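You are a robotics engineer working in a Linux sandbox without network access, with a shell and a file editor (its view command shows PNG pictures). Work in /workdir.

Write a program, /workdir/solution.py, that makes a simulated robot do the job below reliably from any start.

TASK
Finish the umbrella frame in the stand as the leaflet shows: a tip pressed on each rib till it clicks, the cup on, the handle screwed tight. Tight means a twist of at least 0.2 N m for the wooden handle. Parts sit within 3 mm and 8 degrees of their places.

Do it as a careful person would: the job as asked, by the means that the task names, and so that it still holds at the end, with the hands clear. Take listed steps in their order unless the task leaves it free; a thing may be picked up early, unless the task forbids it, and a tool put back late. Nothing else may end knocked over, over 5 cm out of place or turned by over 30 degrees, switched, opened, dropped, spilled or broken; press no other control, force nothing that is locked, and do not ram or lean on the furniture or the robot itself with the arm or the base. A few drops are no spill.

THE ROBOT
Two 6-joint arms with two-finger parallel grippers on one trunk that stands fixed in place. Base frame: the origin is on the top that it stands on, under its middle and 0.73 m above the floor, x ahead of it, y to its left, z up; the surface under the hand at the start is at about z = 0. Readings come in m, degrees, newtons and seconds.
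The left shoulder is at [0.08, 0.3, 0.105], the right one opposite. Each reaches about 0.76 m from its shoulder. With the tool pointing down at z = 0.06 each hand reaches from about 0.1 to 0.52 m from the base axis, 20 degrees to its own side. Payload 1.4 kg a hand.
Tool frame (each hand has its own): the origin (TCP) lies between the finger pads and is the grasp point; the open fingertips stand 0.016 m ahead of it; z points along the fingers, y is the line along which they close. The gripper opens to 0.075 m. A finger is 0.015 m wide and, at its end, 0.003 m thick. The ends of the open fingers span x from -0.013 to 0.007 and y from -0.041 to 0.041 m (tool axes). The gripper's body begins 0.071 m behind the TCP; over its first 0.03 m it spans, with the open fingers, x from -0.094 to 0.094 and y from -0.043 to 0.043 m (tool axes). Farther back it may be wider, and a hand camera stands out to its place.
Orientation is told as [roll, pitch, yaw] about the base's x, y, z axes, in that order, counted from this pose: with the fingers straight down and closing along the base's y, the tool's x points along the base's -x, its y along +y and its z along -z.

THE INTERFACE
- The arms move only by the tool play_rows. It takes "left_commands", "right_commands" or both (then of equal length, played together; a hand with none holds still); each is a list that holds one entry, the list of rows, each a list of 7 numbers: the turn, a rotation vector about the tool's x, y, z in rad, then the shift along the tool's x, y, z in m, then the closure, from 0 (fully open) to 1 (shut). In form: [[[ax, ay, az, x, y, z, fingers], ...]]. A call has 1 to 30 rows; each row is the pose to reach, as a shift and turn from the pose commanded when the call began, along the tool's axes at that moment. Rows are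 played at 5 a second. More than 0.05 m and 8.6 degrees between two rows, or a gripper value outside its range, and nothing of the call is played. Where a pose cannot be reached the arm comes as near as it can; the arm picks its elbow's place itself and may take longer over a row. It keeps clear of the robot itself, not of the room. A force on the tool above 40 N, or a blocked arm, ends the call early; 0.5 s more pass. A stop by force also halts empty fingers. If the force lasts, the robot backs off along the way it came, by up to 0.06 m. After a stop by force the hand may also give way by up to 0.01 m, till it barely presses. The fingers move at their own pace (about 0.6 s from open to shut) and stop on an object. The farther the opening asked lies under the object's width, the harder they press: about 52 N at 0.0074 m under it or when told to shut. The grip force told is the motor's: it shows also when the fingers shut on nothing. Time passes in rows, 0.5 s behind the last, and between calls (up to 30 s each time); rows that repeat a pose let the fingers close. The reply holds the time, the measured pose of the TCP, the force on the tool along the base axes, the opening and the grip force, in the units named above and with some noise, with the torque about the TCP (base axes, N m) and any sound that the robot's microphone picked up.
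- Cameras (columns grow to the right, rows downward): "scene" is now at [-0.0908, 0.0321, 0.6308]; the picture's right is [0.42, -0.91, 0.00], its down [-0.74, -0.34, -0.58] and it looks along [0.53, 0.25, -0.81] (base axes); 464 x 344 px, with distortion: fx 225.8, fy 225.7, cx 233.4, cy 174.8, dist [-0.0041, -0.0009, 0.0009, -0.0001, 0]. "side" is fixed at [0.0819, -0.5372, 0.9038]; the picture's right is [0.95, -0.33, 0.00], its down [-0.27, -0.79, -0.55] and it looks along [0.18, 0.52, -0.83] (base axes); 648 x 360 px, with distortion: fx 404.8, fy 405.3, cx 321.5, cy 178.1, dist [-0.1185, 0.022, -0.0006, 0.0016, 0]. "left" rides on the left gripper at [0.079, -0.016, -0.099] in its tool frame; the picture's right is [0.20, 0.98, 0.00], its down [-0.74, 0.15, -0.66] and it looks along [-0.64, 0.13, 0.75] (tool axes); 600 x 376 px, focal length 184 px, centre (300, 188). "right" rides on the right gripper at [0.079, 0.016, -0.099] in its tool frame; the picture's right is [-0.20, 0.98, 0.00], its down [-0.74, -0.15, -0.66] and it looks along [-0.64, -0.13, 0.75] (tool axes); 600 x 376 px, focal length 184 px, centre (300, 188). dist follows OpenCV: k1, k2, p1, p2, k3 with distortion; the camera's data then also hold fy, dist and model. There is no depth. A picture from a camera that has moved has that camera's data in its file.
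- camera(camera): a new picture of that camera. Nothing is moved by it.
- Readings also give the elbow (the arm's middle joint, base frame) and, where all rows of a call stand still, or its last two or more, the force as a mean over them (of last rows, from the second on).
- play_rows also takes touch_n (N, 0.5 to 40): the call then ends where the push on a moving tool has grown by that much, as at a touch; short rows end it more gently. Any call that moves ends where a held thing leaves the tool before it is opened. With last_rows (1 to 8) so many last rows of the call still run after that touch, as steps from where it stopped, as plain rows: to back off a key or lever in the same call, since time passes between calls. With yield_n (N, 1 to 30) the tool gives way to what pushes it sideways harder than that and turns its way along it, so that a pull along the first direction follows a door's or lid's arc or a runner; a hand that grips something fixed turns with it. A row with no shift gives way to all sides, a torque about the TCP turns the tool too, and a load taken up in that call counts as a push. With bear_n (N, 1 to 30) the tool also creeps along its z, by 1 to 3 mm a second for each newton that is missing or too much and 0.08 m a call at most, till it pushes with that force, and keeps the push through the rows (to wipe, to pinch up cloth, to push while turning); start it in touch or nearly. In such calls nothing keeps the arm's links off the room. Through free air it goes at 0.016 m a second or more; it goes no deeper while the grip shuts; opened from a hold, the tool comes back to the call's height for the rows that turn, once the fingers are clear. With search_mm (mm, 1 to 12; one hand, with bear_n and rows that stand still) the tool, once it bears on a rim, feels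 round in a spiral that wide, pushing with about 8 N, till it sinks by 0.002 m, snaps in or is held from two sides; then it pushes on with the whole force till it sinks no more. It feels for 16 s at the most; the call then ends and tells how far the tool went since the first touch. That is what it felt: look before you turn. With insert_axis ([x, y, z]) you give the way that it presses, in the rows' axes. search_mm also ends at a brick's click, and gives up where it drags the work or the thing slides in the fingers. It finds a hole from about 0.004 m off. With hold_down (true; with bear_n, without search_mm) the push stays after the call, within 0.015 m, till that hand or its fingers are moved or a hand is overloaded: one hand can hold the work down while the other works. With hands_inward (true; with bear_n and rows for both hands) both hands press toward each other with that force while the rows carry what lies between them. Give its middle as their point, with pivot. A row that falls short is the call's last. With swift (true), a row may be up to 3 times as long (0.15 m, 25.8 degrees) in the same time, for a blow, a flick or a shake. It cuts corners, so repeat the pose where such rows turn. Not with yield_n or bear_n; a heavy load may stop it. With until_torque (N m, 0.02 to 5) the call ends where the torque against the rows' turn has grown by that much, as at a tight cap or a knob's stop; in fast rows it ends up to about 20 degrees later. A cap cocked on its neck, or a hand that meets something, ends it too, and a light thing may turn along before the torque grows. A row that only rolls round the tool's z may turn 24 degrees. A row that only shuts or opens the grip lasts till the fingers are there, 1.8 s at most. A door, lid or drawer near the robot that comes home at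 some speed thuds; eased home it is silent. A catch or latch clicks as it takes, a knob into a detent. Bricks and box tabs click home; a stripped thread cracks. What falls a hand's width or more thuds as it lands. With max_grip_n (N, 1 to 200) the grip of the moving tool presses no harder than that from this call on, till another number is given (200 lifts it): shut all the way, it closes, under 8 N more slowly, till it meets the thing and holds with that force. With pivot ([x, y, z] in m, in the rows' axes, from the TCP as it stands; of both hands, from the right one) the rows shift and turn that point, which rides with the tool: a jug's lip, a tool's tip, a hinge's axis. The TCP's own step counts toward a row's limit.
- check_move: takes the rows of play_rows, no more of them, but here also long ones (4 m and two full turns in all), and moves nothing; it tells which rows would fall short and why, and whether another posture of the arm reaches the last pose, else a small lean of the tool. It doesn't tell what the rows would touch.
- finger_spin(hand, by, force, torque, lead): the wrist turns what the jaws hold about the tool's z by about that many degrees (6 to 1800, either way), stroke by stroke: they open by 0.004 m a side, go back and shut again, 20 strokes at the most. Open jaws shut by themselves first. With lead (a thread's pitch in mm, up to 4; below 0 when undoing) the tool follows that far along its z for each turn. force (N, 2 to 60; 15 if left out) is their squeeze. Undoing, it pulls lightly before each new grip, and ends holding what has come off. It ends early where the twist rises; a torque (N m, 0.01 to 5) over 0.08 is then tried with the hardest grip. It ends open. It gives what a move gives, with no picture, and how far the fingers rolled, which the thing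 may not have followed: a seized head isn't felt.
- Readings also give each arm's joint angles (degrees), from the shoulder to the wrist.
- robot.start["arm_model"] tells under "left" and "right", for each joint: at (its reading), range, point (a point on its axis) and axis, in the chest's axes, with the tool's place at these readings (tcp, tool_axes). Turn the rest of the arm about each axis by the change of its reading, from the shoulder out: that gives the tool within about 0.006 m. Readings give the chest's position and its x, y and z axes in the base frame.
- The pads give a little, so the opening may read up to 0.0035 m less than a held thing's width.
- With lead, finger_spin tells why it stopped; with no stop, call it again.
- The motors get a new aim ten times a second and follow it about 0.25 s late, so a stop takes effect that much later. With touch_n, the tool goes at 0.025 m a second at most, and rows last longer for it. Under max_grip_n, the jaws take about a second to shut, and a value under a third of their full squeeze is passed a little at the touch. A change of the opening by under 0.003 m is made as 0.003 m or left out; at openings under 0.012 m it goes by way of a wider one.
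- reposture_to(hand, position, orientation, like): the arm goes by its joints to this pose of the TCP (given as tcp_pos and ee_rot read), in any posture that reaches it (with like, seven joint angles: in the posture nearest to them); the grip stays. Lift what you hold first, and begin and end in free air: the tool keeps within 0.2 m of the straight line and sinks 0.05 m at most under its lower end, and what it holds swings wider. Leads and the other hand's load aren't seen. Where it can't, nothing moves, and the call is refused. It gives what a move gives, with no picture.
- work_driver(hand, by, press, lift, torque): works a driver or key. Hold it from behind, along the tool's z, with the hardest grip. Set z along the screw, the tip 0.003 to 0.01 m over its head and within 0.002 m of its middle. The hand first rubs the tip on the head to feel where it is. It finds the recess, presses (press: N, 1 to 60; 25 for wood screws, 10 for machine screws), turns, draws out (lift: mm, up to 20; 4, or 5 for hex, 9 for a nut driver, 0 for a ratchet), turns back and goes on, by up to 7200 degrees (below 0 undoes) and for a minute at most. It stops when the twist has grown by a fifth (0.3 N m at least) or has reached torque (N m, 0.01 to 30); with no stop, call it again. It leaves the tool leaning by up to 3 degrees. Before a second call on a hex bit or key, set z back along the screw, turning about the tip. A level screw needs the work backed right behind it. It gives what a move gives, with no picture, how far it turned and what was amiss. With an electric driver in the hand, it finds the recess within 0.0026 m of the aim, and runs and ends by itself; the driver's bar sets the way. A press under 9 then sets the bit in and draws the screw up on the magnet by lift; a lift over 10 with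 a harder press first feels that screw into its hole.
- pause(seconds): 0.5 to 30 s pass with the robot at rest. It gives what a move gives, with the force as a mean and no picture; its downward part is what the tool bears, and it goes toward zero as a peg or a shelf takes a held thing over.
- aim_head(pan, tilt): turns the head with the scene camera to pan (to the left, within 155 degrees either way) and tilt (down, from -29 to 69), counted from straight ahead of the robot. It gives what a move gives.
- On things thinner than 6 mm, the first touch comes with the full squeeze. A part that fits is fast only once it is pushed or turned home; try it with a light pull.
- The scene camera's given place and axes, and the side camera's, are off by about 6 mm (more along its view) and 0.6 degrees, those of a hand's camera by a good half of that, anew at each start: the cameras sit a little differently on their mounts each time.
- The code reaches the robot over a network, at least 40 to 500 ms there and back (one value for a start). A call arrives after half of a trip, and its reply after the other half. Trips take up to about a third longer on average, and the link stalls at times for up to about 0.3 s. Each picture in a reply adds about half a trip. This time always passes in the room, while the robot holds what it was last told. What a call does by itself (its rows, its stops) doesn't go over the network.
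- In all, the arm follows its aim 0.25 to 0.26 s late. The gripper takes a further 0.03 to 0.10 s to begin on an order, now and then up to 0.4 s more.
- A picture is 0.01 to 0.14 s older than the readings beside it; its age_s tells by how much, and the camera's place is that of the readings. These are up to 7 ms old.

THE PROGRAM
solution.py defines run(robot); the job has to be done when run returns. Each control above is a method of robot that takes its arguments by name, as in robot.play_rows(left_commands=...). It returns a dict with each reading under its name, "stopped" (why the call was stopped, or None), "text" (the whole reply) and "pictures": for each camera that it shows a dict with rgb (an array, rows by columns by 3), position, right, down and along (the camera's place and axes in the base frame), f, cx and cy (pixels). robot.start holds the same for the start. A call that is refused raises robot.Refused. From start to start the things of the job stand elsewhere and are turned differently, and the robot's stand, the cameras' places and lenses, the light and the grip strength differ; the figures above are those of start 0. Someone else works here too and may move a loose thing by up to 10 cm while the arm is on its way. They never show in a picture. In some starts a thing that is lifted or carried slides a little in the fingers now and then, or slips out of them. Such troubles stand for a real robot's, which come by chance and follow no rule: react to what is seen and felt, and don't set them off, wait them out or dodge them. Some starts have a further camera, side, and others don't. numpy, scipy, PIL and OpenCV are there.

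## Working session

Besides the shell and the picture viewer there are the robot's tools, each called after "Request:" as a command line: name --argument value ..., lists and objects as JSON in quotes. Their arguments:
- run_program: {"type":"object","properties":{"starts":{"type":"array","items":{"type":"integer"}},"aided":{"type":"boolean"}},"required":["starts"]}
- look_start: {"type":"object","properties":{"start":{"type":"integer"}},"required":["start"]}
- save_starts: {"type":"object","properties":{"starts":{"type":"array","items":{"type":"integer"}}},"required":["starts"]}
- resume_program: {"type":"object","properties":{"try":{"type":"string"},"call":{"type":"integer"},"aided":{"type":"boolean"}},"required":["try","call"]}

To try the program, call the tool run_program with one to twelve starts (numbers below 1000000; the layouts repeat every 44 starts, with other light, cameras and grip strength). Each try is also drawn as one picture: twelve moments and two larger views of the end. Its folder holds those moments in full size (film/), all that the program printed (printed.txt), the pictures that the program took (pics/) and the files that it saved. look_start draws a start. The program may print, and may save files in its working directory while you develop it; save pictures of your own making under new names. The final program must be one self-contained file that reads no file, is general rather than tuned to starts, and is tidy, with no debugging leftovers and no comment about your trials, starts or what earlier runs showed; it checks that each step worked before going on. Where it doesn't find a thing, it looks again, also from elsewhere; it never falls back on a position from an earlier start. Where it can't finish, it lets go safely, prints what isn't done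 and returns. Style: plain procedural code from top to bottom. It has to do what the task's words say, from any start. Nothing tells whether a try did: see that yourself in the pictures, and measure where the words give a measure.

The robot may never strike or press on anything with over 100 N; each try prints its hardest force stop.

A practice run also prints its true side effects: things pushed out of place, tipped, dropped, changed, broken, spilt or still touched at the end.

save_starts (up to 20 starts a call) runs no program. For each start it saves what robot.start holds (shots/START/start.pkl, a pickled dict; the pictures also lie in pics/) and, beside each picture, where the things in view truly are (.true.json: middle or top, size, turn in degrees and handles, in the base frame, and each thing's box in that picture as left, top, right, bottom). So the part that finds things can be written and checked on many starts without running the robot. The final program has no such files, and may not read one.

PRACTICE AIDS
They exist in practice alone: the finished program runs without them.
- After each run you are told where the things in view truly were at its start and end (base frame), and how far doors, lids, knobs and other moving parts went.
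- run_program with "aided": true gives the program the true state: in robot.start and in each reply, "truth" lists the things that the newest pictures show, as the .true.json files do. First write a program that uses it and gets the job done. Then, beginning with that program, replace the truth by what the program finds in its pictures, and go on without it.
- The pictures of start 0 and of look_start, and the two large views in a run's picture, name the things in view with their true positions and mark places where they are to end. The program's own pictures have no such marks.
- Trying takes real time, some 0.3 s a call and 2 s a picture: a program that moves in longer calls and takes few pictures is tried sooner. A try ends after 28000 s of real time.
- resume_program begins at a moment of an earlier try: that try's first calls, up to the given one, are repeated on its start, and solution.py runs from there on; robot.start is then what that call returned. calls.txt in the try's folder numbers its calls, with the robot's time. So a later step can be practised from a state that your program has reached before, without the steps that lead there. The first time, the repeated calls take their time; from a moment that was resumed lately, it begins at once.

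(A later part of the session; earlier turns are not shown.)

Request:
run_program --starts '[89,46,47,48,49,50,51,52]' --aided true

```text
start 89: the program ran to its end; ended at 1774 s after 1048 calls; force stops 1, the hardest at 44 N; side effects: none; picture: runs/048_start89/film.png
truly, at the start (base frame, m): silver tip cup middle [0.114, -0.053, 0.008], turned 147.0 degrees; red rib tip middle [0.343, 0.183, 0.017], turned -106.0 degrees; red rib tip middle [0.111, 0.075, 0.005], turned 59.0 degrees; red rib tip middle [0.262, 0.2, 0.026], turned -90.0 degrees; red rib tip middle [0.262, 0.14, 0.026], turned -90.0 degrees; red rib tip middle [0.312, 0.2, 0.026], turned -90.0 degrees; red rib tip middle [0.312, 0.14, 0.026], turned -90.0 degrees; red rib tip middle [0.108, 0.273, 0.005], turned 89.0 degrees; red rib tip middle [0.177, 0.148, 0.005], turned -20.0 degrees; wooden handle middle [0.18, -0.128, 0.015], turned 14.0 degrees; tipping leaflet middle [0.503, -0.289, 0.133], turned -92.0 degrees; handle board middle [0.297, -0.234, 0.012], turned -90.0 degrees; tip board middle [0.287, 0.17, 0.01], turned -90.0 degrees; frame stand middle [0.287, -0.03, 0.105], turned -90.0 degrees
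truly, at the end (base frame, m): silver tip cup middle [0.288, -0.029, 0.186], turned 149.0 degrees; red rib tip middle [0.228, -0.03, 0.186], turned 135.0 degrees; red rib tip middle [0.287, 0.031, 0.186], turned 142.0 degrees; red rib tip middle [0.289, -0.089, 0.186], turned -47.0 degrees; red rib tip middle [0.331, -0.071, 0.186], turned -98.0 degrees; red rib tip middle [0.246, -0.072, 0.186], turned -149.0 degrees; red rib tip middle [0.348, -0.028, 0.186], turned -137.0 degrees; red rib tip middle [0.245, 0.013, 0.186], turned 173.0 degrees; red rib tip middle [0.33, 0.014, 0.186], turned 8.0 degrees; wooden handle middle [0.288, -0.029, 0.225], turned 153.0 degrees
Handle tightened; the twist read 0.52 N m.
The frame is finished.

start 46: the program ran to its end; ended at 1380 s after 869 calls; force stops 0; side effects: none; picture: runs/048_start46/film.png
truly, at the start (base frame, m): silver tip cup middle [0.25, 0.073, 0.008], turned -88.0 degrees; red rib tip middle [0.473, 0.235, 0.012], turned 90.0 degrees; red rib tip middle [0.522, 0.004, 0.005], turned 172.0 degrees; red rib tip middle [0.362, 0.2, 0.026], turned -90.0 degrees; red rib tip middle [0.362, 0.14, 0.026], turned -90.0 degrees; red rib tip middle [0.412, 0.2, 0.026], turned -90.0 degrees; red rib tip middle [0.412, 0.14, 0.026], turned -90.0 degrees; red rib tip middle [0.411, 0.114, 0.017], turned 150.0 degrees; red rib tip middle [0.214, 0.128, 0.005], turned 175.0 degrees; wooden handle middle [0.466, -0.227, 0.024], turned -49.0 degrees; handle board middle [0.383, -0.218, 0.012], turned -101.0 degrees; tip board middle [0.387, 0.17, 0.01], turned -90.0 degrees; tipping leaflet middle [0.618, -0.314, 0.133], turned -89.0 degrees; frame stand middle [0.387, -0.03, 0.105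], turned -90.0 degrees
truly, at the end (base frame, m): silver tip cup middle [0.386, -0.031, 0.186], turned -136.0 degrees; red rib tip middle [0.386, -0.09, 0.186], turned 118.0 degrees; red rib tip middle [0.428, -0.073, 0.186], turned -29.0 degrees; red rib tip middle [0.446, -0.031, 0.186], turned -116.0 degrees; red rib tip middle [0.345, 0.013, 0.186], turned -34.0 degrees; red rib tip middle [0.387, 0.03, 0.186], turned -37.0 degrees; red rib tip middle [0.429, 0.011, 0.186], turned -127.0 degrees; red rib tip middle [0.343, -0.072, 0.186], turned 157.0 degrees; red rib tip middle [0.326, -0.03, 0.186], turned 125.0 degrees; wooden handle middle [0.386, -0.03, 0.225], turned -121.0 degrees
Handle tightened; the twist read 0.46 N m.
The frame is finished.

start 47: the program ran to its end; ended at 1490 s after 788 calls; force stops 0; side effects: none; picture: runs/048_start47/film.png
truly, at the start (base frame, m): silver tip cup middle [0.272, -0.12, 0.008], turned -99.0 degrees; red rib tip middle [0.433, 0.142, 0.005], turned -36.0 degrees; red rib tip middle [0.233, 0.08, 0.005], turned -54.0 degrees; red rib tip middle [0.362, 0.1, 0.026], turned -90.0 degrees; red rib tip middle [0.362, 0.04, 0.026], turned -90.0 degrees; red rib tip middle [0.412, 0.1, 0.026], turned -90.0 degrees; red rib tip middle [0.412, 0.04, 0.026], turned -90.0 degrees; red rib tip middle [0.376, -0.211, 0.005], turned 130.0 degrees; red rib tip middle [0.556, -0.096, 0.005], turned 157.0 degrees; wooden handle middle [0.456, -0.288, 0.015], turned -50.0 degrees; handle board middle [0.372, -0.333, 0.012], turned -100.0 degrees; frame stand middle [0.387, -0.13, 0.105], turned -90.0 degrees; tipping leaflet middle [0.616, -0.39, 0.133], turned -86.0 degrees; tip board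 middle [0.387, 0.07, 0.01], turned -90.0 degrees
truly, at the end (base frame, m): silver tip cup middle [0.387, -0.13, 0.186], turned -64.0 degrees; red rib tip middle [0.429, -0.172, 0.186], turned -44.0 degrees; red rib tip middle [0.387, -0.19, 0.186], turned -170.0 degrees; red rib tip middle [0.345, -0.088, 0.186], turned -136.0 degrees; red rib tip middle [0.387, -0.07, 0.186], turned -83.0 degrees; red rib tip middle [0.447, -0.13, 0.186], turned -66.0 degrees; red rib tip middle [0.429, -0.088, 0.186], turned -84.0 degrees; red rib tip middle [0.345, -0.172, 0.186], turned -158.0 degrees; red rib tip middle [0.327, -0.13, 0.186], turned -168.0 degrees; wooden handle middle [0.387, -0.13, 0.225], turned -168.0 degrees
Handle tightened; the twist read 0.48 N m.
The frame is finished.

start 48: the program ran to its end; ended at 1213 s after 697 calls; force stops 0; side effects: none; picture: runs/048_start48/film.png
truly, at the start (base frame, m): silver tip cup middle [0.248, -0.193, 0.008], turned -122.0 degrees; red rib tip middle [0.471, 0.076, 0.005], turned 14.0 degrees; red rib tip middle [0.342, 0.255, 0.005], turned -138.0 degrees; red rib tip middle [0.312, 0.2, 0.026], turned -90.0 degrees; red rib tip middle [0.312, 0.14, 0.026], turned -90.0 degrees; red rib tip middle [0.362, 0.2, 0.026], turned -90.0 degrees; red rib tip middle [0.362, 0.14, 0.026], turned -90.0 degrees; red rib tip middle [0.305, 0.172, 0.017], turned 33.0 degrees; red rib tip middle [0.136, 0.139, 0.005], turned 175.0 degrees; wooden handle middle [0.361, -0.188, 0.027], turned 164.0 degrees; handle board middle [0.339, -0.22, 0.012], turned -105.0 degrees; tipping leaflet middle [0.561, -0.31, 0.133], turned -84.0 degrees; tip board middle [0.337, 0.17, 0.01], turned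 -90.0 degrees; frame stand middle [0.337, -0.03, 0.105], turned -90.0 degrees
truly, at the end (base frame, m): silver tip cup middle [0.337, -0.03, 0.186], turned -60.0 degrees; red rib tip middle [0.293, -0.072, 0.186], turned 175.0 degrees; red rib tip middle [0.335, -0.09, 0.186], turned -117.0 degrees; red rib tip middle [0.337, 0.03, 0.186], turned -103.0 degrees; red rib tip middle [0.379, 0.011, 0.186], turned -22.0 degrees; red rib tip middle [0.295, 0.013, 0.186], turned -139.0 degrees; red rib tip middle [0.396, -0.031, 0.186], turned -126.0 degrees; red rib tip middle [0.378, -0.074, 0.186], turned 168.0 degrees; red rib tip middle [0.276, -0.03, 0.186], turned 161.0 degrees; wooden handle middle [0.336, -0.03, 0.225], turned -146.0 degrees
Handle tightened; the twist read 0.48 N m.
The frame is finished.

start 49: the program ran to its end; ended at 1281 s after 775 calls; force stops 0; side effects: none; picture: runs/048_start49/film.png
truly, at the start (base frame, m): silver tip cup middle [0.191, -0.079, 0.008], turned -13.0 degrees; red rib tip middle [0.37, 0.351, 0.005], turned -122.0 degrees; red rib tip middle [0.246, 0.066, 0.005], turned -2.0 degrees; red rib tip middle [0.312, 0.3, 0.026], turned -90.0 degrees; red rib tip middle [0.312, 0.24, 0.026], turned -90.0 degrees; red rib tip middle [0.362, 0.3, 0.026], turned -90.0 degrees; red rib tip middle [0.362, 0.24, 0.026], turned -90.0 degrees; red rib tip middle [0.263, 0.131, 0.005], turned 6.0 degrees; red rib tip middle [0.499, 0.213, 0.005], turned 129.0 degrees; wooden handle middle [0.281, -0.031, 0.015], turned 153.0 degrees; tip board middle [0.337, 0.27, 0.01], turned -90.0 degrees; tipping leaflet middle [0.559, -0.177, 0.133], turned -85.0 degrees; handle board middle [0.351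, -0.133, 0.012], turned -91.0 degrees; frame stand middle [0.337, 0.07, 0.105], turned -90.0 degrees
truly, at the end (base frame, m): silver tip cup middle [0.337, 0.07, 0.186], turned -50.0 degrees; red rib tip middle [0.337, 0.13, 0.186], turned -136.0 degrees; red rib tip middle [0.295, 0.113, 0.186], turned 166.0 degrees; red rib tip middle [0.336, 0.01, 0.186], turned -64.0 degrees; red rib tip middle [0.38, 0.112, 0.186], turned -114.0 degrees; red rib tip middle [0.397, 0.07, 0.186], turned -52.0 degrees; red rib tip middle [0.379, 0.028, 0.186], turned -126.0 degrees; red rib tip middle [0.294, 0.028, 0.186], turned 98.0 degrees; red rib tip middle [0.277, 0.071, 0.186], turned 148.0 degrees; wooden handle middle [0.337, 0.07, 0.225], turned -158.0 degrees
Handle tightened; the twist read 0.47 N m.
The frame is finished.

start 50: the program ran to its end; ended at 1245 s after 845 calls; force stops 0; side effects: none; picture: runs/048_start50/film.png
truly, at the start (base frame, m): silver tip cup middle [0.423, -0.174, 0.008], turned 56.0 degrees; red rib tip middle [0.538, 0.293, 0.005], turned -47.0 degrees; red rib tip middle [0.149, 0.181, 0.005], turned 99.0 degrees; red rib tip middle [0.362, 0.2, 0.026], turned -90.0 degrees; red rib tip middle [0.362, 0.14, 0.026], turned -90.0 degrees; red rib tip middle [0.412, 0.2, 0.026], turned -90.0 degrees; red rib tip middle [0.412, 0.14, 0.026], turned -90.0 degrees; red rib tip middle [0.306, 0.319, 0.005], turned 175.0 degrees; red rib tip middle [0.295, 0.03, 0.005], turned -55.0 degrees; wooden handle middle [0.281, -0.244, 0.015], turned 98.0 degrees; handle board middle [0.394, -0.234, 0.012], turned -93.0 degrees; tip board middle [0.387, 0.17, 0.01], turned -90.0 degrees; tipping leaflet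 middle [0.606, -0.306, 0.133], turned -90.0 degrees; frame stand middle [0.387, -0.03, 0.105], turned -90.0 degrees
truly, at the end (base frame, m): silver tip cup middle [0.386, -0.031, 0.186], turned -7.0 degrees; red rib tip middle [0.446, -0.032, 0.186], turned 117.0 degrees; red rib tip middle [0.384, -0.091, 0.186], turned 86.0 degrees; red rib tip middle [0.326, -0.029, 0.186], turned -50.0 degrees; red rib tip middle [0.387, 0.029, 0.186], turned -142.0 degrees; red rib tip middle [0.344, 0.013, 0.186], turned -50.0 degrees; red rib tip middle [0.429, 0.011, 0.186], turned -127.0 degrees; red rib tip middle [0.342, -0.072, 0.186], turned 158.0 degrees; red rib tip middle [0.427, -0.074, 0.186], turned -150.0 degrees; wooden handle middle [0.386, -0.031, 0.225], turned -166.0 degrees
Handle tightened; the twist read 0.48 N m.
The frame is finished.

start 51: the program ran to its end; ended at 1129 s after 685 calls; force stops 0; side effects: none; picture: runs/048_start51/film.png
truly, at the start (base frame, m): silver tip cup middle [0.279, -0.084, 0.008], turned 161.0 degrees; red rib tip middle [0.539, 0.111, 0.005], turned -11.0 degrees; red rib tip middle [0.362, 0.35, 0.026], turned -90.0 degrees; red rib tip middle [0.362, 0.29, 0.026], turned -90.0 degrees; red rib tip middle [0.412, 0.35, 0.026], turned -90.0 degrees; red rib tip middle [0.412, 0.29, 0.026], turned -90.0 degrees; red rib tip middle [0.427, 0.22, 0.005], turned -165.0 degrees; red rib tip middle [0.219, 0.112, 0.005], turned 155.0 degrees; wooden handle middle [0.245, 0.203, 0.015], turned 98.0 degrees; tip board middle [0.387, 0.32, 0.01], turned -90.0 degrees; frame stand middle [0.387, 0.12, 0.105], turned -90.0 degrees; tipping leaflet middle [0.602, -0.153, 0.133], turned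 -91.0 degrees; handle board middle [0.388, -0.061, 0.012], turned -90.0 degrees
truly, at the end (base frame, m): silver tip cup middle [0.382, 0.111, 0.186], turned 125.0 degrees; red rib tip middle [0.322, 0.102, 0.186], turned 125.0 degrees; red rib tip middle [0.441, 0.12, 0.186], turned -105.0 degrees; red rib tip middle [0.417, 0.16, 0.186], turned -105.0 degrees; red rib tip middle [0.333, 0.146, 0.186], turned -105.0 degrees; red rib tip middle [0.372, 0.17, 0.186], turned -105.0 degrees; red rib tip middle [0.346, 0.062, 0.186], turned 164.0 degrees; red rib tip middle [0.391, 0.052, 0.186], turned -165.0 degrees; wooden handle middle [0.381, 0.111, 0.225], turned 141.0 degrees
Handle tightened; the twist read 0.50 N m.
The frame is finished.

start 52: the program ran to its end; ended at 1555 s after 835 calls; force stops 0; side effects: none; picture: runs/048_start52/film.png
truly, at the start (base frame, m): silver tip cup middle [0.512, 0.139, 0.008], turned -177.0 degrees; red rib tip middle [0.594, 0.127, 0.005], turned -124.0 degrees; red rib tip middle [0.231, 0.058, 0.005], turned -113.0 degrees; red rib tip middle [0.362, 0.35, 0.026], turned -90.0 degrees; red rib tip middle [0.362, 0.29, 0.026], turned -90.0 degrees; red rib tip middle [0.412, 0.35, 0.026], turned -90.0 degrees; red rib tip middle [0.412, 0.29, 0.026], turned -90.0 degrees; red rib tip middle [0.471, 0.171, 0.005], turned -149.0 degrees; red rib tip middle [0.544, 0.149, 0.005], turned -113.0 degrees; wooden handle middle [0.237, -0.088, 0.015], turned -123.0 degrees; tip board middle [0.387, 0.32, 0.01], turned -90.0 degrees; frame stand middle [0.387, 0.12, 0.105], turned -90.0 degrees; handle board middle [0.398, -0.076, 0.012], turned -88.0 degrees; tipping leaflet middle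 [0.616, -0.155, 0.133], turned -86.0 degrees
truly, at the end (base frame, m): silver tip cup middle [0.388, 0.121, 0.186], turned -125.0 degrees; red rib tip middle [0.328, 0.12, 0.186], turned -20.0 degrees; red rib tip middle [0.347, 0.078, 0.186], turned -122.0 degrees; red rib tip middle [0.429, 0.165, 0.186], turned -101.0 degrees; red rib tip middle [0.431, 0.08, 0.186], turned -37.0 degrees; red rib tip middle [0.448, 0.123, 0.186], turned -112.0 degrees; red rib tip middle [0.389, 0.061, 0.186], turned -124.0 degrees; red rib tip middle [0.344, 0.163, 0.186], turned 143.0 degrees; red rib tip middle [0.386, 0.181, 0.186], turned 154.0 degrees; wooden handle middle [0.388, 0.121, 0.225], turned 146.0 degrees
Handle tightened; the twist read 0.53 N m.
The frame is finished.
```

```bash
cd /workdir && ls && ls runs | tail -20 && wc -l src/* && cp -r src dev/bak/048 2>/dev/null; ls dev/bak | tail
```

```text
dev
pics
runs
shots
solution.py
src
start0
041_start1
042_start1
043_start1
043_start26
043_start31
043_start45
043_start70
043_start75
044_start1
045_start1
046_start1
047_start1
048_start46
048_start47
048_start48
048_start49
048_start50
048_start51
048_start52
048_start89
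    62 src/00_head.py
   171 src/10_kin.py
   205 src/20_shapes.py
   248 src/30_move.py
   275 src/40_see.py
    88 src/45_look.py
    69 src/50_begin.py
   243 src/55_find.py
   134 src/58_survey.py
   235 src/60_plan.py
   153 src/65_pick.py
   244 src/70_fit.py
    79 src/80_screw.py
    78 src/90_run.py
  2284 total
033
034
036
039
048
src_0804
```

```bash
cd /workdir/dev && cat sm2; for s in 89 46 47 48 49 50 51 52; do echo "##### $s"; P="LOST|SEARCH|SET DOWN|NOT CAUGHT|NO WAY|NUDGE|Error|REFUSED|STOP|REGRIP" W=160 ./sm2 048 $s | head -20; done
```

```text
#!/bin/bash
# compact log: sm2 RUN START from to
P="${P:-PLAN|PICK|LOST|SEARCH|NO WAY|REFUSED|CHECK|NUDGE|come down|STOP|again|between|Error|===}" W=400 ./sm $@ | sed -E 's/the arm would meet//; s/no clear posture.*/NONE/; s/; another posture.*/ alt/; s/hand row [0-9, ]*\(row//; s/ and [0-9.]* degrees//; s/ tilt 8[0-9]//; s/ [0-9]+s\]/]/' | cut -c1-${W:-140}
##### 89
[261] STOP stopped in row 6 (left hand): the arm was blocked; the commanded pose is now the measured one []
[317] STOP stopped in row 8 (left hand): the arm was blocked; the commanded pose is now the measured one []
[385] NUDGE tip [107. 283. 5.] yaw -92 s0.65 f0.42 err [-2. 12.9 0.2] 85 right -0.68 [ -0. -60. 0.]
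[391] STOP None ["right hand out of reach, approached as far as the arm can: row 4 (row 4:  the robot's body; short by 0.004 m)"]
[396] STOP stopped in row 6 (right hand): the arm was blocked (arm near the robot's body); the commanded pose is now the measured one []
[502] STOP stopped in row 8 (right hand): the force on the tool passed its limit at 44 N (the readings are from after the stop) (hand on the robot's body); the 
[530] STOP None ["left hand out of reach, approached as far as the arm can: row 5 (row 5:  the robot's body; short by 0.003 m)"]
[658] STOP stopped in row 5 (left hand): the torque grew by the amount asked; the commanded pose is now the measured one []
[703] STOP stopped in row 4 (left hand): the torque grew by the amount asked; the commanded pose is now the measured one []
[739] STOP stopped in row 4 (left hand): the torque grew by the amount asked; the commanded pose is now the measured one []
[775] STOP stopped in row 4 (left hand): the torque grew by the amount asked; the commanded pose is now the measured one []
[816] STOP stopped in row 4 (left hand): the torque grew by the amount asked; the commanded pose is now the measured one []
[851] STOP stopped in row 4 (left hand): the torque grew by the amount asked; the commanded pose is now the measured one []
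[887] STOP stopped in row 4 (left hand): the torque grew by the amount asked; the commanded pose is now the measured one []
[927] STOP stopped in row 4 (left hand): the torque grew by the amount asked; the commanded pose is now the measured one []
[963] STOP stopped in row 4 (left hand): the torque grew by the amount asked; the commanded pose is now the measured one []
[999] STOP stopped in row 4 (left hand): the torque grew by the amount asked; the commanded pose is now the measured one []
[1034] STOP stopped in row 3 (left hand): the torque grew by the amount asked; the commanded pose is now the measured one []
##### 46
[166] REGRIP right 0 0.48 yaw 36 lean 40 177.9
[315] STOP stopped in row 8 (left hand): the arm was blocked; the commanded pose is now the measured one []
[389] SET DOWN left 0.09 [362.5 311.3 27.4]
[391] STOP stopped in row 6 (left hand): the held thing left the tool; the commanded pose is now the measured one []
[391] LOST left [363. 311.1 67.5]
[391] SEARCH tip [0.363 0.3111 0.0675]
[446] STOP stopped in row 7 (left hand): the arm was blocked; the commanded pose is now the measured one []
[476] SET DOWN left 0.88 [ 231.2 -119.3 17.4]
[533] STOP stopped in row 7 (right hand): the arm was blocked; the commanded pose is now the measured one []
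[538] STOP stopped in row 25 (right hand): the arm was blocked; the commanded pose is now the measured one []
[546] REGRIP right 7 0.52 yaw 36 lean 40 178.7
[634] SET DOWN right 1.19 [ 407.3 -370.3 20.2]
[717] STOP stopped in row 4 (right hand): the torque grew by the amount asked; the commanded pose is now the measured one []
[778] STOP stopped in row 4 (right hand): the torque grew by the amount asked; the commanded pose is now the measured one []
[834] STOP stopped in row 4 (right hand): the torque grew by the amount asked; the commanded pose is now the measured one []
##### 47
[443] SET DOWN right 1.18 [202.9 -18. 19.7]
[500] STOP stopped in row 6 (right hand): the arm was blocked; the commanded pose is now the measured one []
[566] STOP stopped in row 7 (right hand): the arm was blocked; the commanded pose is now the measured one []
[643] SET DOWN right 1.18 [ 197.9 -101.5 21.3]
[643] NO WAY right [ 54.5957 -7.8684 126.1325 48.7197 96.1311 13.3162]
[773] STOP stopped in row 10 (right hand): the torque grew by the amount asked; the commanded pose is now the measured one []
##### 48
[240] SEARCH tip [0.3405 0.2564 0.0051]
[302] STOP stopped in row 7 (left hand): the arm was blocked; the commanded pose is now the measured one []
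[307] STOP stopped in row 24 (left hand): the arm was blocked; the commanded pose is now the measured one []
[312] STOP stopped in row 16 (left hand): the arm was blocked; the commanded pose is now the measured one []
[358] STOP stopped in row 8 (left hand): the arm was blocked; the commanded pose is now the measured one []
[410] STOP stopped in row 8 (left hand): the arm was blocked; the commanded pose is now the measured one []
[437] SET DOWN left 1.04 [512.6 267.9 18.7]
[683] STOP stopped in row 10 (left hand): the torque grew by the amount asked; the commanded pose is now the measured one []
##### 49
[277] STOP stopped in row 7 (left hand): the arm was blocked; the commanded pose is now the measured one []
[608] STOP stopped in row 4 (left hand): the torque grew by the amount asked; the commanded pose is now the measured one []
[663] STOP stopped in row 4 (left hand): the torque grew by the amount asked; the commanded pose is now the measured one []
[697] STOP stopped in row 4 (left hand): the torque grew by the amount asked; the commanded pose is now the measured one []
[741] STOP stopped in row 4 (left hand): the torque grew by the amount asked; the commanded pose is now the measured one []
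##### 50
[269] STOP stopped in row 5 (left hand): the arm was blocked; the commanded pose is now the measured one []
[273] STOP stopped in row 12 (left hand): the arm was blocked; the commanded pose is now the measured one []
[322] STOP stopped in row 7 (left hand): the arm was blocked; the commanded pose is now the measured one []
[327] STOP stopped in row 25 (left hand): the arm was blocked; the commanded pose is now the measured one []
[332] STOP stopped in row 18 (left hand): the arm was blocked; the commanded pose is now the measured one []
[337] STOP stopped in row 17 (left hand): the arm was blocked; the commanded pose is now the measured one []
[381] STOP stopped in row 6 (left hand): the arm was blocked; the commanded pose is now the measured one []
[408] SEARCH tip [0.2919 0.0346 0.0053]
[462] STOP stopped in row 7 (right hand): the arm was blocked; the commanded pose is now the measured one []
[530] NUDGE cup [ 424. -173. 7.] yaw -95 tilt 0 s0.75 f0.42 err [-2.9 0.7 -0.6] 0 right 0.6 [-60. 0. 0.]
[653] STOP stopped in row 4 (right hand): the torque grew by the amount asked; the commanded pose is now the measured one []
[724] STOP stopped in row 4 (right hand): the torque grew by the amount asked; the commanded pose is now the measured one []
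[758] STOP stopped in row 4 (right hand): the torque grew by the amount asked; the commanded pose is now the measured one []
[811] STOP stopped in row 4 (right hand): the torque grew by the amount asked; the commanded pose is now the measured one []
##### 51
[335] STOP stopped in row 8 (right hand): the arm was blocked; the commanded pose is now the measured one []
[341] REFUSED anchor
[393] STOP stopped in row 7 (left hand): the arm was blocked; the commanded pose is now the measured one []
[422] SET DOWN left 1.18 [211.1 411.9 16.6]
[562] NOT CAUGHT
[668] STOP stopped in row 5 (left hand): the torque grew by the amount asked; the commanded pose is now the measured one []
##### 52
[271] STOP stopped in row 8 (right hand): the arm was blocked; the commanded pose is now the measured one []
[321] STOP stopped in row 7 (left hand): the arm was blocked; the commanded pose is now the measured one []
[326] STOP stopped in row 25 (left hand): the arm was blocked; the commanded pose is now the measured one []
[334] REGRIP left 2 0.54 yaw 348 lean 28 179.0
[413] SET DOWN left 1.18 [ 280.1 -195.3 17.7]
[473] STOP stopped in row 6 (left hand): the arm was blocked; the commanded pose is now the measured one []
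[509] SET DOWN left 1.19 [202.9 168.2 17.4]
[509] NO WAY left [ 57.0003 3.547 121.2157 67.4427 96.5417 -31.6805]
[509] SET DOWN left 1.18 [155.4 11.9 17.3]
[666] NOT CAUGHT
[689] NOT CAUGHT
[713] NOT CAUGHT
[820] STOP stopped in row 11 (left hand): the torque grew by the amount asked; the commanded pose is now the measured one []
```

```bash
cd /workdir && cat dev/build.py && python3 dev/build.py final && wc solution.py && sed -n 1,420p solution.py
```

```text
import sys,glob
# usage: build.py final | build.py dev [extra files...]
src=sorted(glob.glob('/workdir/src/*.py'))
def text(mode,extra=()):
    t=''.join(open(f).read() for f in src)
    if mode=='final':
        t=''.join(l for l in t.splitlines(True) if not l.rstrip().endswith('#dbg'))
    for f in extra: t+='\n\n'+open(f).read()
    return t
if __name__=='__main__':
    t=text(sys.argv[1],sys.argv[2:]); compile(t,'solution.py','exec')
    open('/workdir/solution.py','w').write(t); print(len(t.splitlines()),'lines')
2196 lines
  2196  15092 111039 solution.py
"""Finishes the umbrella frame: eight tips pressed on the ribs, the cup on the stud, the handle screwed tight.

The stand serves as the measuring frame: each arm is calibrated on pictures of it, and while one hand
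brings a part the other hand's camera watches from the side. Lengths are in metres, angles in radians.
"""
import functools
import itertools
import math
import re

import cv2
import numpy as np
from scipy.optimize import least_squares
from scipy.sparse.csgraph import dijkstra
from scipy.spatial.distance import cdist
from scipy.spatial.transform import Rotation

LINK = {}   # the robot and its last readings
ARM = {}    # for each side: commanded pose, opening, calibration, camera mount, what it holds
WORLD = {}  # the stand, wall, leaflet, boards and loose parts, as last seen

UP = np.array([0.0, 0.0, 1.0])
SIGN = {"left": 1.0, "right": -1.0}
OTHER = {"left": "right", "right": "left"}
DEG = math.pi / 180
RANDOM = np.random.default_rng(0)


# ---------------------------------------------------------------- rotations and kinematics

DOWN_POSE = np.diag([-1.0, 1.0, -1.0])
BASE_X, BASE_Y, SHOULDER_OUT, SHOULDER_Z = 0.06, 0.3, 0.02, 0.105
UPPER, FORE, FORE_BEND, WRIST = 0.264, 0.2522, 13.76 * DEG, 0.0739
TCP_FROM_WRIST = np.array([0.044, 0.0, 0.1663])
LIMITS = np.radians([[-148, 173], [-88, 118], [2, 175], [-88, 88], [2, 178], [-118, 118]])
STIFFNESS = np.array([80.0, 80, 80, 10, 10, 10])
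BACKLASH = np.radians([0.2, 0.06, 0.06, 0.06, 0.05, 0.05])
CAL_SIGMA = np.r_[np.radians([1, 1, 1.5, 2.5, 2.5, 3]), 0.02, 0.02, 0.005, [0.001] * 3]


def rot(v):
    return cv2.Rodrigues(np.asarray(v, float))[0]


def rotvec(R):
    return Rotation.from_matrix(R).as_rotvec()


def rx(a):
    c, s = math.cos(a), math.sin(a)
    return np.array([[1, 0, 0], [0, c, -s], [0, s, c]])


def ry(a):
    c, s = math.cos(a), math.sin(a)
    return np.array([[c, 0, s], [0, 1, 0], [-s, 0, c]])


def rz(a):
    c, s = math.cos(a), math.sin(a)
    return np.array([[c, -s, 0], [s, c, 0], [0, 0, 1]])


def norm(v):
    return float(np.linalg.norm(v))


def unit(v):
    return np.asarray(v, float) / (norm(v) + 1e-12)


def heading(yaw):
    return np.array([math.cos(yaw), math.sin(yaw), 0.0])


def yaw_of(v):
    return math.atan2(v[1], v[0])


def angle_between(a, b):
    return math.atan2(norm(np.cross(a, b)), float(a @ b))


def turn_onto(a, b):
    """The least rotation that takes direction a to direction b."""
    return rot(unit(np.cross(a, b)) * angle_between(a, b))


def tool_axes(yaw, lean):
    """Tool axes with level jaws and the fingers leaning from straight down toward the heading yaw."""
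    return rz(yaw) @ ry(-lean) @ DOWN_POSE


def arm_base(side):
    return np.array([BASE_X, SIGN[side] * BASE_Y, 0.0])


def chain(side, q):
    """Shoulder, elbow, wrist, the crossing of the last two axes, the fifth axis, the TCP and the tool's axes."""
    s = SIGN[side]
    R = rz(-s * q[0])
    shoulder = arm_base(side) + UP * SHOULDER_Z + R[:, 0] * SHOULDER_OUT
    elbow = shoulder + (R @ ry(q[1]))[:, 2] * UPPER
    wrist = elbow + (R @ ry(q[1] + q[2] - FORE_BEND))[:, 2] * FORE
    R = R @ ry(q[1] + q[2] + q[3])
    cross = wrist + R[:, 2] * WRIST
    axes = R @ rx(-s * (q[4] - math.pi / 2)) @ rz(-s * q[5])
    return shoulder, elbow, wrist, cross, R[:, 0], cross + axes @ TCP_FROM_WRIST, axes


def fk(side, q):
    return chain(side, q)[5:]


def ik(side, p, R):
    s = SIGN[side]
    w = p - R @ TCP_FROM_WRIST - arm_base(side) - UP * SHOULDER_Z
    M = rz(-yaw_of(w)) @ R
    pitch = math.atan2(M[0, 2], M[2, 2]) % (2 * math.pi)
    u = math.hypot(w[0], w[1]) - SHOULDER_OUT - WRIST * math.sin(pitch)
    v = w[2] - WRIST * math.cos(pitch)
    c = (u * u + v * v - UPPER ** 2 - FORE ** 2) / (2 * UPPER * FORE)
    if abs(c) > 1:
        return None
    bend = math.acos(c)
    q2 = math.atan2(u, v) - math.atan2(FORE * math.sin(bend), UPPER + FORE * c)
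    q3 = bend + FORE_BEND
    q5 = math.pi / 2 + s * math.asin(max(-1.0, min(1.0, M[1, 2])))
    return np.array([-s * yaw_of(w), q2, q3, pitch - q2 - q3, q5, -s * math.atan2(M[1, 0], M[1, 1])])


def slack(q):
    """How far the joints are from their ends, from a stretched elbow and from the wrist's dead point."""
    if q is None:
        return -1.0
    return float(min((q - LIMITS[:, 0]).min(), (LIMITS[:, 1] - q).min(), q[2] - 30 * DEG, 72 * DEG - abs(q[4] - math.pi / 2)))


def bearing(side, q, point, force):
    """The command under which the soft joints, standing at q, push with this force at a point of the tool."""
    places = [p + R @ point for p, R in (true_pose(side, q + d) for d in np.eye(7, 6, -1) * 1e-6)]
    return q + (places[1:] - places[0]) @ force / 1e-6 / STIFFNESS


def friction_lag(side, q, ways):
    """How far the command has to lead joints that turn these ways; that grows with the weight that they bear."""
    shoulder, _, wrist, cross, _, tcp, _ = chain(side, q)
    arm_out, hand_out = norm((wrist - shoulder)[:2]), norm(((cross + tcp) / 2 - wrist)[:2])
    lag = np.radians([0.65, 0.25 + (4.1 - 1.1 * ways[1]) * arm_out, 1.05, 0.85 + 3.5 * hand_out, 0.88, 0.9])
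    return ways * (lag + np.where(ways > 0, *ARM[side]["drag"]))


def true_pose(side, q, cal=None):
    """Where the tool truly is at these joint readings: with joint, base and tool offsets."""
    cal = ARM[side]["cal"] if cal is None else cal
    p, R = fk(side, q + cal[:6])
    return p + cal[6:9] + R @ cal[9:], R


def joints_for(side, p, R):
    cal = ARM[side]["cal"]
    q = ik(side, p - cal[6:9] - R @ cal[9:], R)
    return None if q is None else q - cal[:6]


def read_pose(side):
    reply = LINK["reply"]
    turn = Rotation.from_euler("xyz", reply[side + "_ee_rot"], degrees=True).as_matrix()
    return np.array(reply[side + "_tcp_pos"], float), turn @ DOWN_POSE


def commanded(side):
    return ik(side, *ARM[side]["command"])


def joints_now(side):
    q = ik(side, *read_pose(side))
    return q - BACKLASH * np.tanh((commanded(side) - q) / 0.004)


def tool(side):
    return true_pose(side, joints_now(side))


def start_error(side, cal):
    return true_pose(side, ARM[side]["first"], cal)[0] - fk(side, ARM[side]["first"])[0]


def calibrate(side):
    """Fits the arm's offsets to the tool poses that its camera has measured; the readings are right at the start pose."""
    def misfit(cal):
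        rows = []
        for q, p, R in ARM[side]["seen"][-14:]:
            pm, Rm = true_pose(side, q, cal)
            rows.append(np.r_[(pm - p) / 0.001, rotvec(Rm @ R.T) / 0.006])
        return np.r_[np.ravel(rows), cal / CAL_SIGMA, start_error(side, cal) / WORLD["doubt"]]
    ARM[side]["cal"] = least_squares(misfit, ARM[side]["cal"], loss="soft_l1", f_scale=1.5, x_scale=CAL_SIGMA, max_nfev=15).x


# ---------------------------------------------------------------- the things' shapes

# The stand, about the middle of its foot.
FOOT_R, FOOT_H = 0.072, 0.014
RING_OUT, RING_IN, RING_TOP, RING_BOTTOM = 0.0667, 0.0528, 0.1567, 0.1512
RIB_CIRCLE, RIB_R, RIB_TOP = 0.06, 0.0013, 0.185
POST_CIRCLE, POST_R = 0.063, 0.0028
SHAFT_R, STUD_TOP = 0.0037, 0.21

# The parts are turned bodies. Heights count along the axis from the end that goes onto the frame.
# profile: (height, radius) in mm; rims: height, radius and the way the end faces; fill: balls (height, radius) that fill it;
# grip: height and width where the fingers take it; mouth: where its hole begins.
# On the frame, a part that is lower than caught has its rib or the stud in the hole, and at seat it is home.
SHAPES = {
    "tip": dict(profile=[(0, 4.3), (11.8, 4.3), (16.2, 3.3), (17.2, 4.06), (18.6, 5.07), (20.2, 5.61), (22.2, 5.61), (23.8, 5.07),
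                         (25.2, 4.06), (26.3, 2.55), (26.9, 0.9)],
                rims=[], fill=[(0.003, 0.0046), (0.008, 0.0046), (0.013, 0.0046), (0.0212, 0.0058)],
                height=0.027, grip=(0.0212, 0.0114), mouth=0.0, caught=0.1838, seat=0.173),
    "cup": dict(profile=[(0, 19), (15, 19), (16, 18.5)],
                rims=[(0.016, 0.0187, 1), (0.016, 0.0039, 1)], fill=[(0.008, 0.02)],
                height=0.016, grip=(0.009, 0.038), mouth=0.015, caught=0.182, seat=0.1785),
    "handle": dict(profile=[(0, 13.2), (20, 13.2), (28, 13.7), (36, 14.8), (44, 15.7), (50, 15.9), (55.5, 15.3), (62, 10.9)],
                   rims=[(0.0, 0.0132, -1), (0.0, 0.0044, -1), (0.062, 0.0109, 1)],
                   fill=[(0.01, 0.0138), (0.018, 0.0138), (0.027, 0.014), (0.037, 0.0152), (0.047, 0.016)],
                   height=0.062, grip=(0.046, 0.0315), mouth=0.0, caught=0.203, seat=0.1945),
}
BOARD_SIZES, BOARD_TOP = ((0.2, 0.12), (0.15, 0.08)), 0.012
LEAFLET_WIDTH, LEAFLET_DEPTH, LEAFLET_HEIGHT, LEAFLET_LEAN = 0.42, 0.2, 0.268, 26 * DEG


def finger_balls():
    """Balls (x, y beyond the pad, z, radius) that fill a finger, in tool axes."""
    balls = []
    for z, thick in ((0.0145, 0.003), (0.009, 0.0036), (0.002, 0.0046), (-0.006, 0.006), (-0.015, 0.008),
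                     (-0.026, 0.013), (-0.04, 0.02), (-0.055, 0.024)):
        front, back = 0.0065 - thick / 2, -0.002 - (0.0145 - z) * 1.02 + 0.6 * (thick - 0.003) * (z > -0.05)
        balls += [(x, thick / 2, z, thick / 2) for x in np.linspace(front, back, 2 + int((front - back) / 0.013))]
    return np.array(balls)


FINGER = finger_balls()
PALM = np.array([(x, y, -0.074, 0.017) for x in (-0.081, -0.044, -0.007) for y in (-0.035, 0, 0.035)]
                + [(-0.044, 0, z, 0.036) for z in (-0.105, -0.135, -0.17)]
                + [(x, 0.016 * x / 0.08, -0.113 + 0.07 * x, 0.009) for x in (0.0, 0.016, 0.032, 0.048, 0.064)]
                + [(0.087, y, -0.106, 0.018) for y in (0.008, 0.024)])
FINGER_BALLS, HAND_BALLS = 2 * len(FINGER), 2 * len(FINGER) + len(PALM)
BODY = np.array([(-0.005 - 0.2 * z, 0, z, 0.05) for z in np.arange(0.08, 0.66, 0.035)] + [(0, 0, 0.0, 0.056)]
                + [(BASE_X, s * BASE_Y, SHOULDER_Z, 0.035) for s in (-1, 1)]
                + [(BASE_X, s * BASE_Y, z, 0.037) for s in (-1, 1) for z in (0.008, 0.03, 0.052)])
PLATES = [dict(centre=arm_base(side), yaw=0.0, size=(0.072, 0.2), top=0.003) for side in SIGN]
RING = np.array([(*(RIB_CIRCLE * heading(a) + UP * 0.154), 0.008) for a in np.arange(40) * math.pi / 20])


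def rib_spot(k):
    return RIB_CIRCLE * heading(WORLD["turn"] + k * math.pi / 4)


def post_spots():
    return [POST_CIRCLE * heading(WORLD["turn"] + (k + 0.25) * math.pi / 2) for k in range(4)]


def top_of(target):
    """The upper end of the stud, or of the rib with this number."""
    return WORLD["stand"] + (UP * STUD_TOP if target == "stud" else rib_spot(target) + UP * RIB_TOP)


def seated(kind, target):
    return dict(kind=kind, base=top_of(target) * [1, 1, 0] + UP * SHAPES[kind]["seat"], axis=UP)


def in_tool(part, p, R):
    return dict(kind=part["kind"], base=(part["base"] - p) @ R, axis=part["axis"] @ R)


def in_world(held, p, R):
    return dict(kind=held["kind"], base=p + R @ held["base"], axis=R @ held["axis"])


def part_balls(part):
    fill = np.array(SHAPES[part["kind"]]["fill"])
    return np.c_[part["base"] + fill[:, :1] * part["axis"], fill[:, 1]]


def point_of(part, height):
    return part["base"] + height * part["axis"]


def middle_of(part):
    return point_of(part, SHAPES[part["kind"]]["height"] / 2)


def grip_point(part):
    return point_of(part, SHAPES[part["kind"]]["grip"][0])


def fingers_at(p, R, opening):
    finger = FINGER + [0, opening / 2, 0, 0]
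    both = np.vstack([finger, finger * [1, -1, 1, 1]])
    return np.c_[p + both[:, :3] @ R.T, both[:, 3]]


def arm_balls(side, q, opening, held=None):
    """Balls (x, y, z, radius) that fill an arm: the fingers, the hand, the links, and last what it holds."""
    cal = ARM[side]["cal"]
    shoulder, elbow, wrist, cross, fifth, tcp, R = chain(side, q + cal[:6])
    tcp = tcp + cal[6:9] + R @ cal[9:]
    knuckle = elbow - 0.06 * (rz(-SIGN[side] * q[0]) @ ry(q[1] + q[2]))[:, 0]
    t = np.linspace(0, 1, 6)[:, None]
    links = np.vstack([cross - 0.062 * fifth, (wrist + cross) / 2, wrist + t * (knuckle - wrist), elbow + t * (shoulder - elbow)])
    balls = [fingers_at(tcp, R, opening), np.c_[tcp + PALM[:, :3] * [1, -SIGN[side], 1] @ R.T, PALM[:, 3]],
             np.c_[links + cal[6:9], np.full(len(links), 0.048)]]
    return np.vstack(balls + ([part_balls(in_world(held, tcp, R))] if held else []))


def solid(normals, points):
    """A convex solid as 14 planes (outward normal, offset)."""
    planes = [np.r_[n, n @ p] for n, p in zip(normals, points)]
    return np.array(planes + planes[:1] * (14 - len(planes)))


def block(centre, yaw, length, width, top):
    a, b = heading(yaw), heading(yaw + math.pi / 2)
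    return solid([a, -a, b, -b, UP], [centre + a * length / 2, centre - a * length / 2, centre + b * width / 2, centre - b * width / 2, UP * top])


def cone(centre, radius, flare, top):
    sides = [heading(k * 2 * math.pi / 13) for k in range(13)]
    return solid([unit(n - flare * UP) for n in sides] + [UP], [centre + radius * n for n in sides] + [UP * top])


def leaflet_axes(yaw):
    """The directions of the leaflet's lower edge and of its sides, if it leans toward this heading."""
    return heading(yaw - math.pi / 2), heading(yaw) * math.sin(LEAFLET_LEAN) + UP * math.cos(LEAFLET_LEAN)


def leaflet_solid():
    corner, yaw = WORLD["leaflet"]
    back, (along, rising) = heading(yaw), leaflet_axes(yaw)
    return solid([np.cross(along, rising), back, -along, along, UP],
                 [corner, corner + back * LEAFLET_DEPTH, corner, corner + along * LEAFLET_WIDTH, UP * LEAFLET_HEIGHT])


def support_under(points, margin=0.0):
    """The height of the table, a board, an arm's plate or the stand's foot under points or within a margin of them."""
    height = FOOT_H * (np.linalg.norm((points - WORLD["stand"])[..., :2], axis=-1) < FOOT_R + margin)
    for board in WORLD["boards"] + PLATES:
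        local = (points - board["centre"]) @ rz(board["yaw"])
        height = np.maximum(height, board["top"] * ((np.abs(local[..., :2]) - np.array(board["size"]) / 2).max(-1) < margin))
    return height


def frame_balls(skip=None):
    """The ribs, the stud and what is already on them; skip names a rib's number or "stud"."""
    balls = [np.array([(*(top_of(k) - UP * d), 0.002) for d in (0.002, 0.008, 0.014, 0.02)]) for k in range(8) if k != skip]
    balls += [part_balls(seated("tip", k)) for k in WORLD["tipped"] if k != skip]
    if skip != "stud":
        balls.append([(*(WORLD["stand"] + UP * z), r) for z, r in ((0.166, 0.008), (0.183, 0.009), (0.196, 0.005), (0.206, 0.005))])
        balls += [part_balls(seated(kind, "stud")) for kind in WORLD["on stud"]]
    return np.vstack(balls)


def board_pegs(board):
    if board["size"] == BOARD_SIZES[0]:
        spots = [(x, y, 0.018, 0.002) for x in (-0.075, -0.025, 0.025, 0.075) for y in (-0.03, 0.03)]
    else:
        spots = [(0.04, 0.0, 0.019, 0.006)]
    return np.array([(*(board["centre"] + rz(board["yaw"]) @ s[:3]), s[3]) for s in spots])


def obstacles(skip=None, floor=True, arm=None):
    """What there is to keep clear of, as solids and balls: all but skip, with or without the floor, and an arm."""
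    stand = WORLD["stand"]
    solids = [cone(stand, 0.014, 0.35, RING_TOP), leaflet_solid(), solid([heading(math.pi)], [heading(0) * WORLD["wall"]])]
    posts = [(*(spot + UP * z), 0.004) for spot in post_spots() for z in np.arange(0.02, 0.15, 0.011)]
    balls = [np.vstack([RING, posts]) + np.r_[stand, 0], frame_balls(skip), *map(board_pegs, WORLD["boards"])]
    balls += [part_balls(part) for part in WORLD["parts"] if part is not skip]
    if floor:
        solids += [solid([UP], [0 * UP]), cone(stand, FOOT_R, 0.0, FOOT_H)]
        solids += [block(b["centre"], b["yaw"], *b["size"], b["top"]) for b in WORLD["boards"] + PLATES]
    if arm:
        whole = arm_balls(arm, joints_now(arm), ARM[arm]["opening"], ARM[arm]["held"])
        balls.append(np.vstack([whole[:FINGER_BALLS:4], whole[FINGER_BALLS:]]) + [0, 0, 0, 0.012])
    return np.array(solids), np.vstack(balls)


def apart(balls, others):
    return float((cdist(balls[:, :3], others[:, :3]) - others[:, 3] - balls[:, 3:]).min())


def gap(balls, room):
    """How far these balls are from the nearest obstacle."""
    solids, others = room
    to_planes = (balls[:, :3] @ solids[..., :3].reshape(-1, 3).T - solids[..., 3].ravel()).reshape(len(balls), len(solids), -1)
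    return min(float((to_planes.max(2) - balls[:, 3:]).min()), apart(balls, others))


def clearance(side, q, opening, room, held=None, fingers=True):
    """How far an arm is from the room; the robot keeps its hands well off its own body, so that distance counts for less."""
    balls = arm_balls(side, q, opening, held)
    own = min(apart(balls[FINGER_BALLS:HAND_BALLS + 8], BODY), apart(balls[:FINGER_BALLS], BODY[:-6]),
              apart(balls[:HAND_BALLS], balls[HAND_BALLS + 8:HAND_BALLS + 14]) + 0.013)
    return min(gap(np.delete(balls, [HAND_BALLS + 12, HAND_BALLS + 13], 0)[0 if fingers else FINGER_BALLS:], room), own / 2.5,
               apart(balls[:FINGER_BALLS], BODY[-6:]))


# ---------------------------------------------------------------- moving

WIDEST = 0.075
# Margins and numbers of random poses with which a way is sought, one after the other.
EFFORTS = ((0.022, 40), (0.022, 120), (0.015, 120), (0.011, 120))
PARKED, TURNED_AWAY = np.radians([[-55, -38, 85, 60, 90, 0], [-100, -12, 75, 85, 90, 0]])


def rows_to(side, poses):
    """The rows for these poses; their turns go on smoothly past half a turn."""
    (p0, R0), rows, last = ARM[side]["command"], [], np.zeros(3)
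    closure = min(1.0, max(0.0, 1 - ARM[side]["opening"] / WIDEST))
    for p, R in poses:
        turn = rotvec(R0.T @ R)
        last = min(turn, turn - 2 * math.pi * unit(turn), key=lambda v: norm(v - last))
        rows.append([*map(float, last), *map(float, R0.T @ (p - p0)), closure])
```

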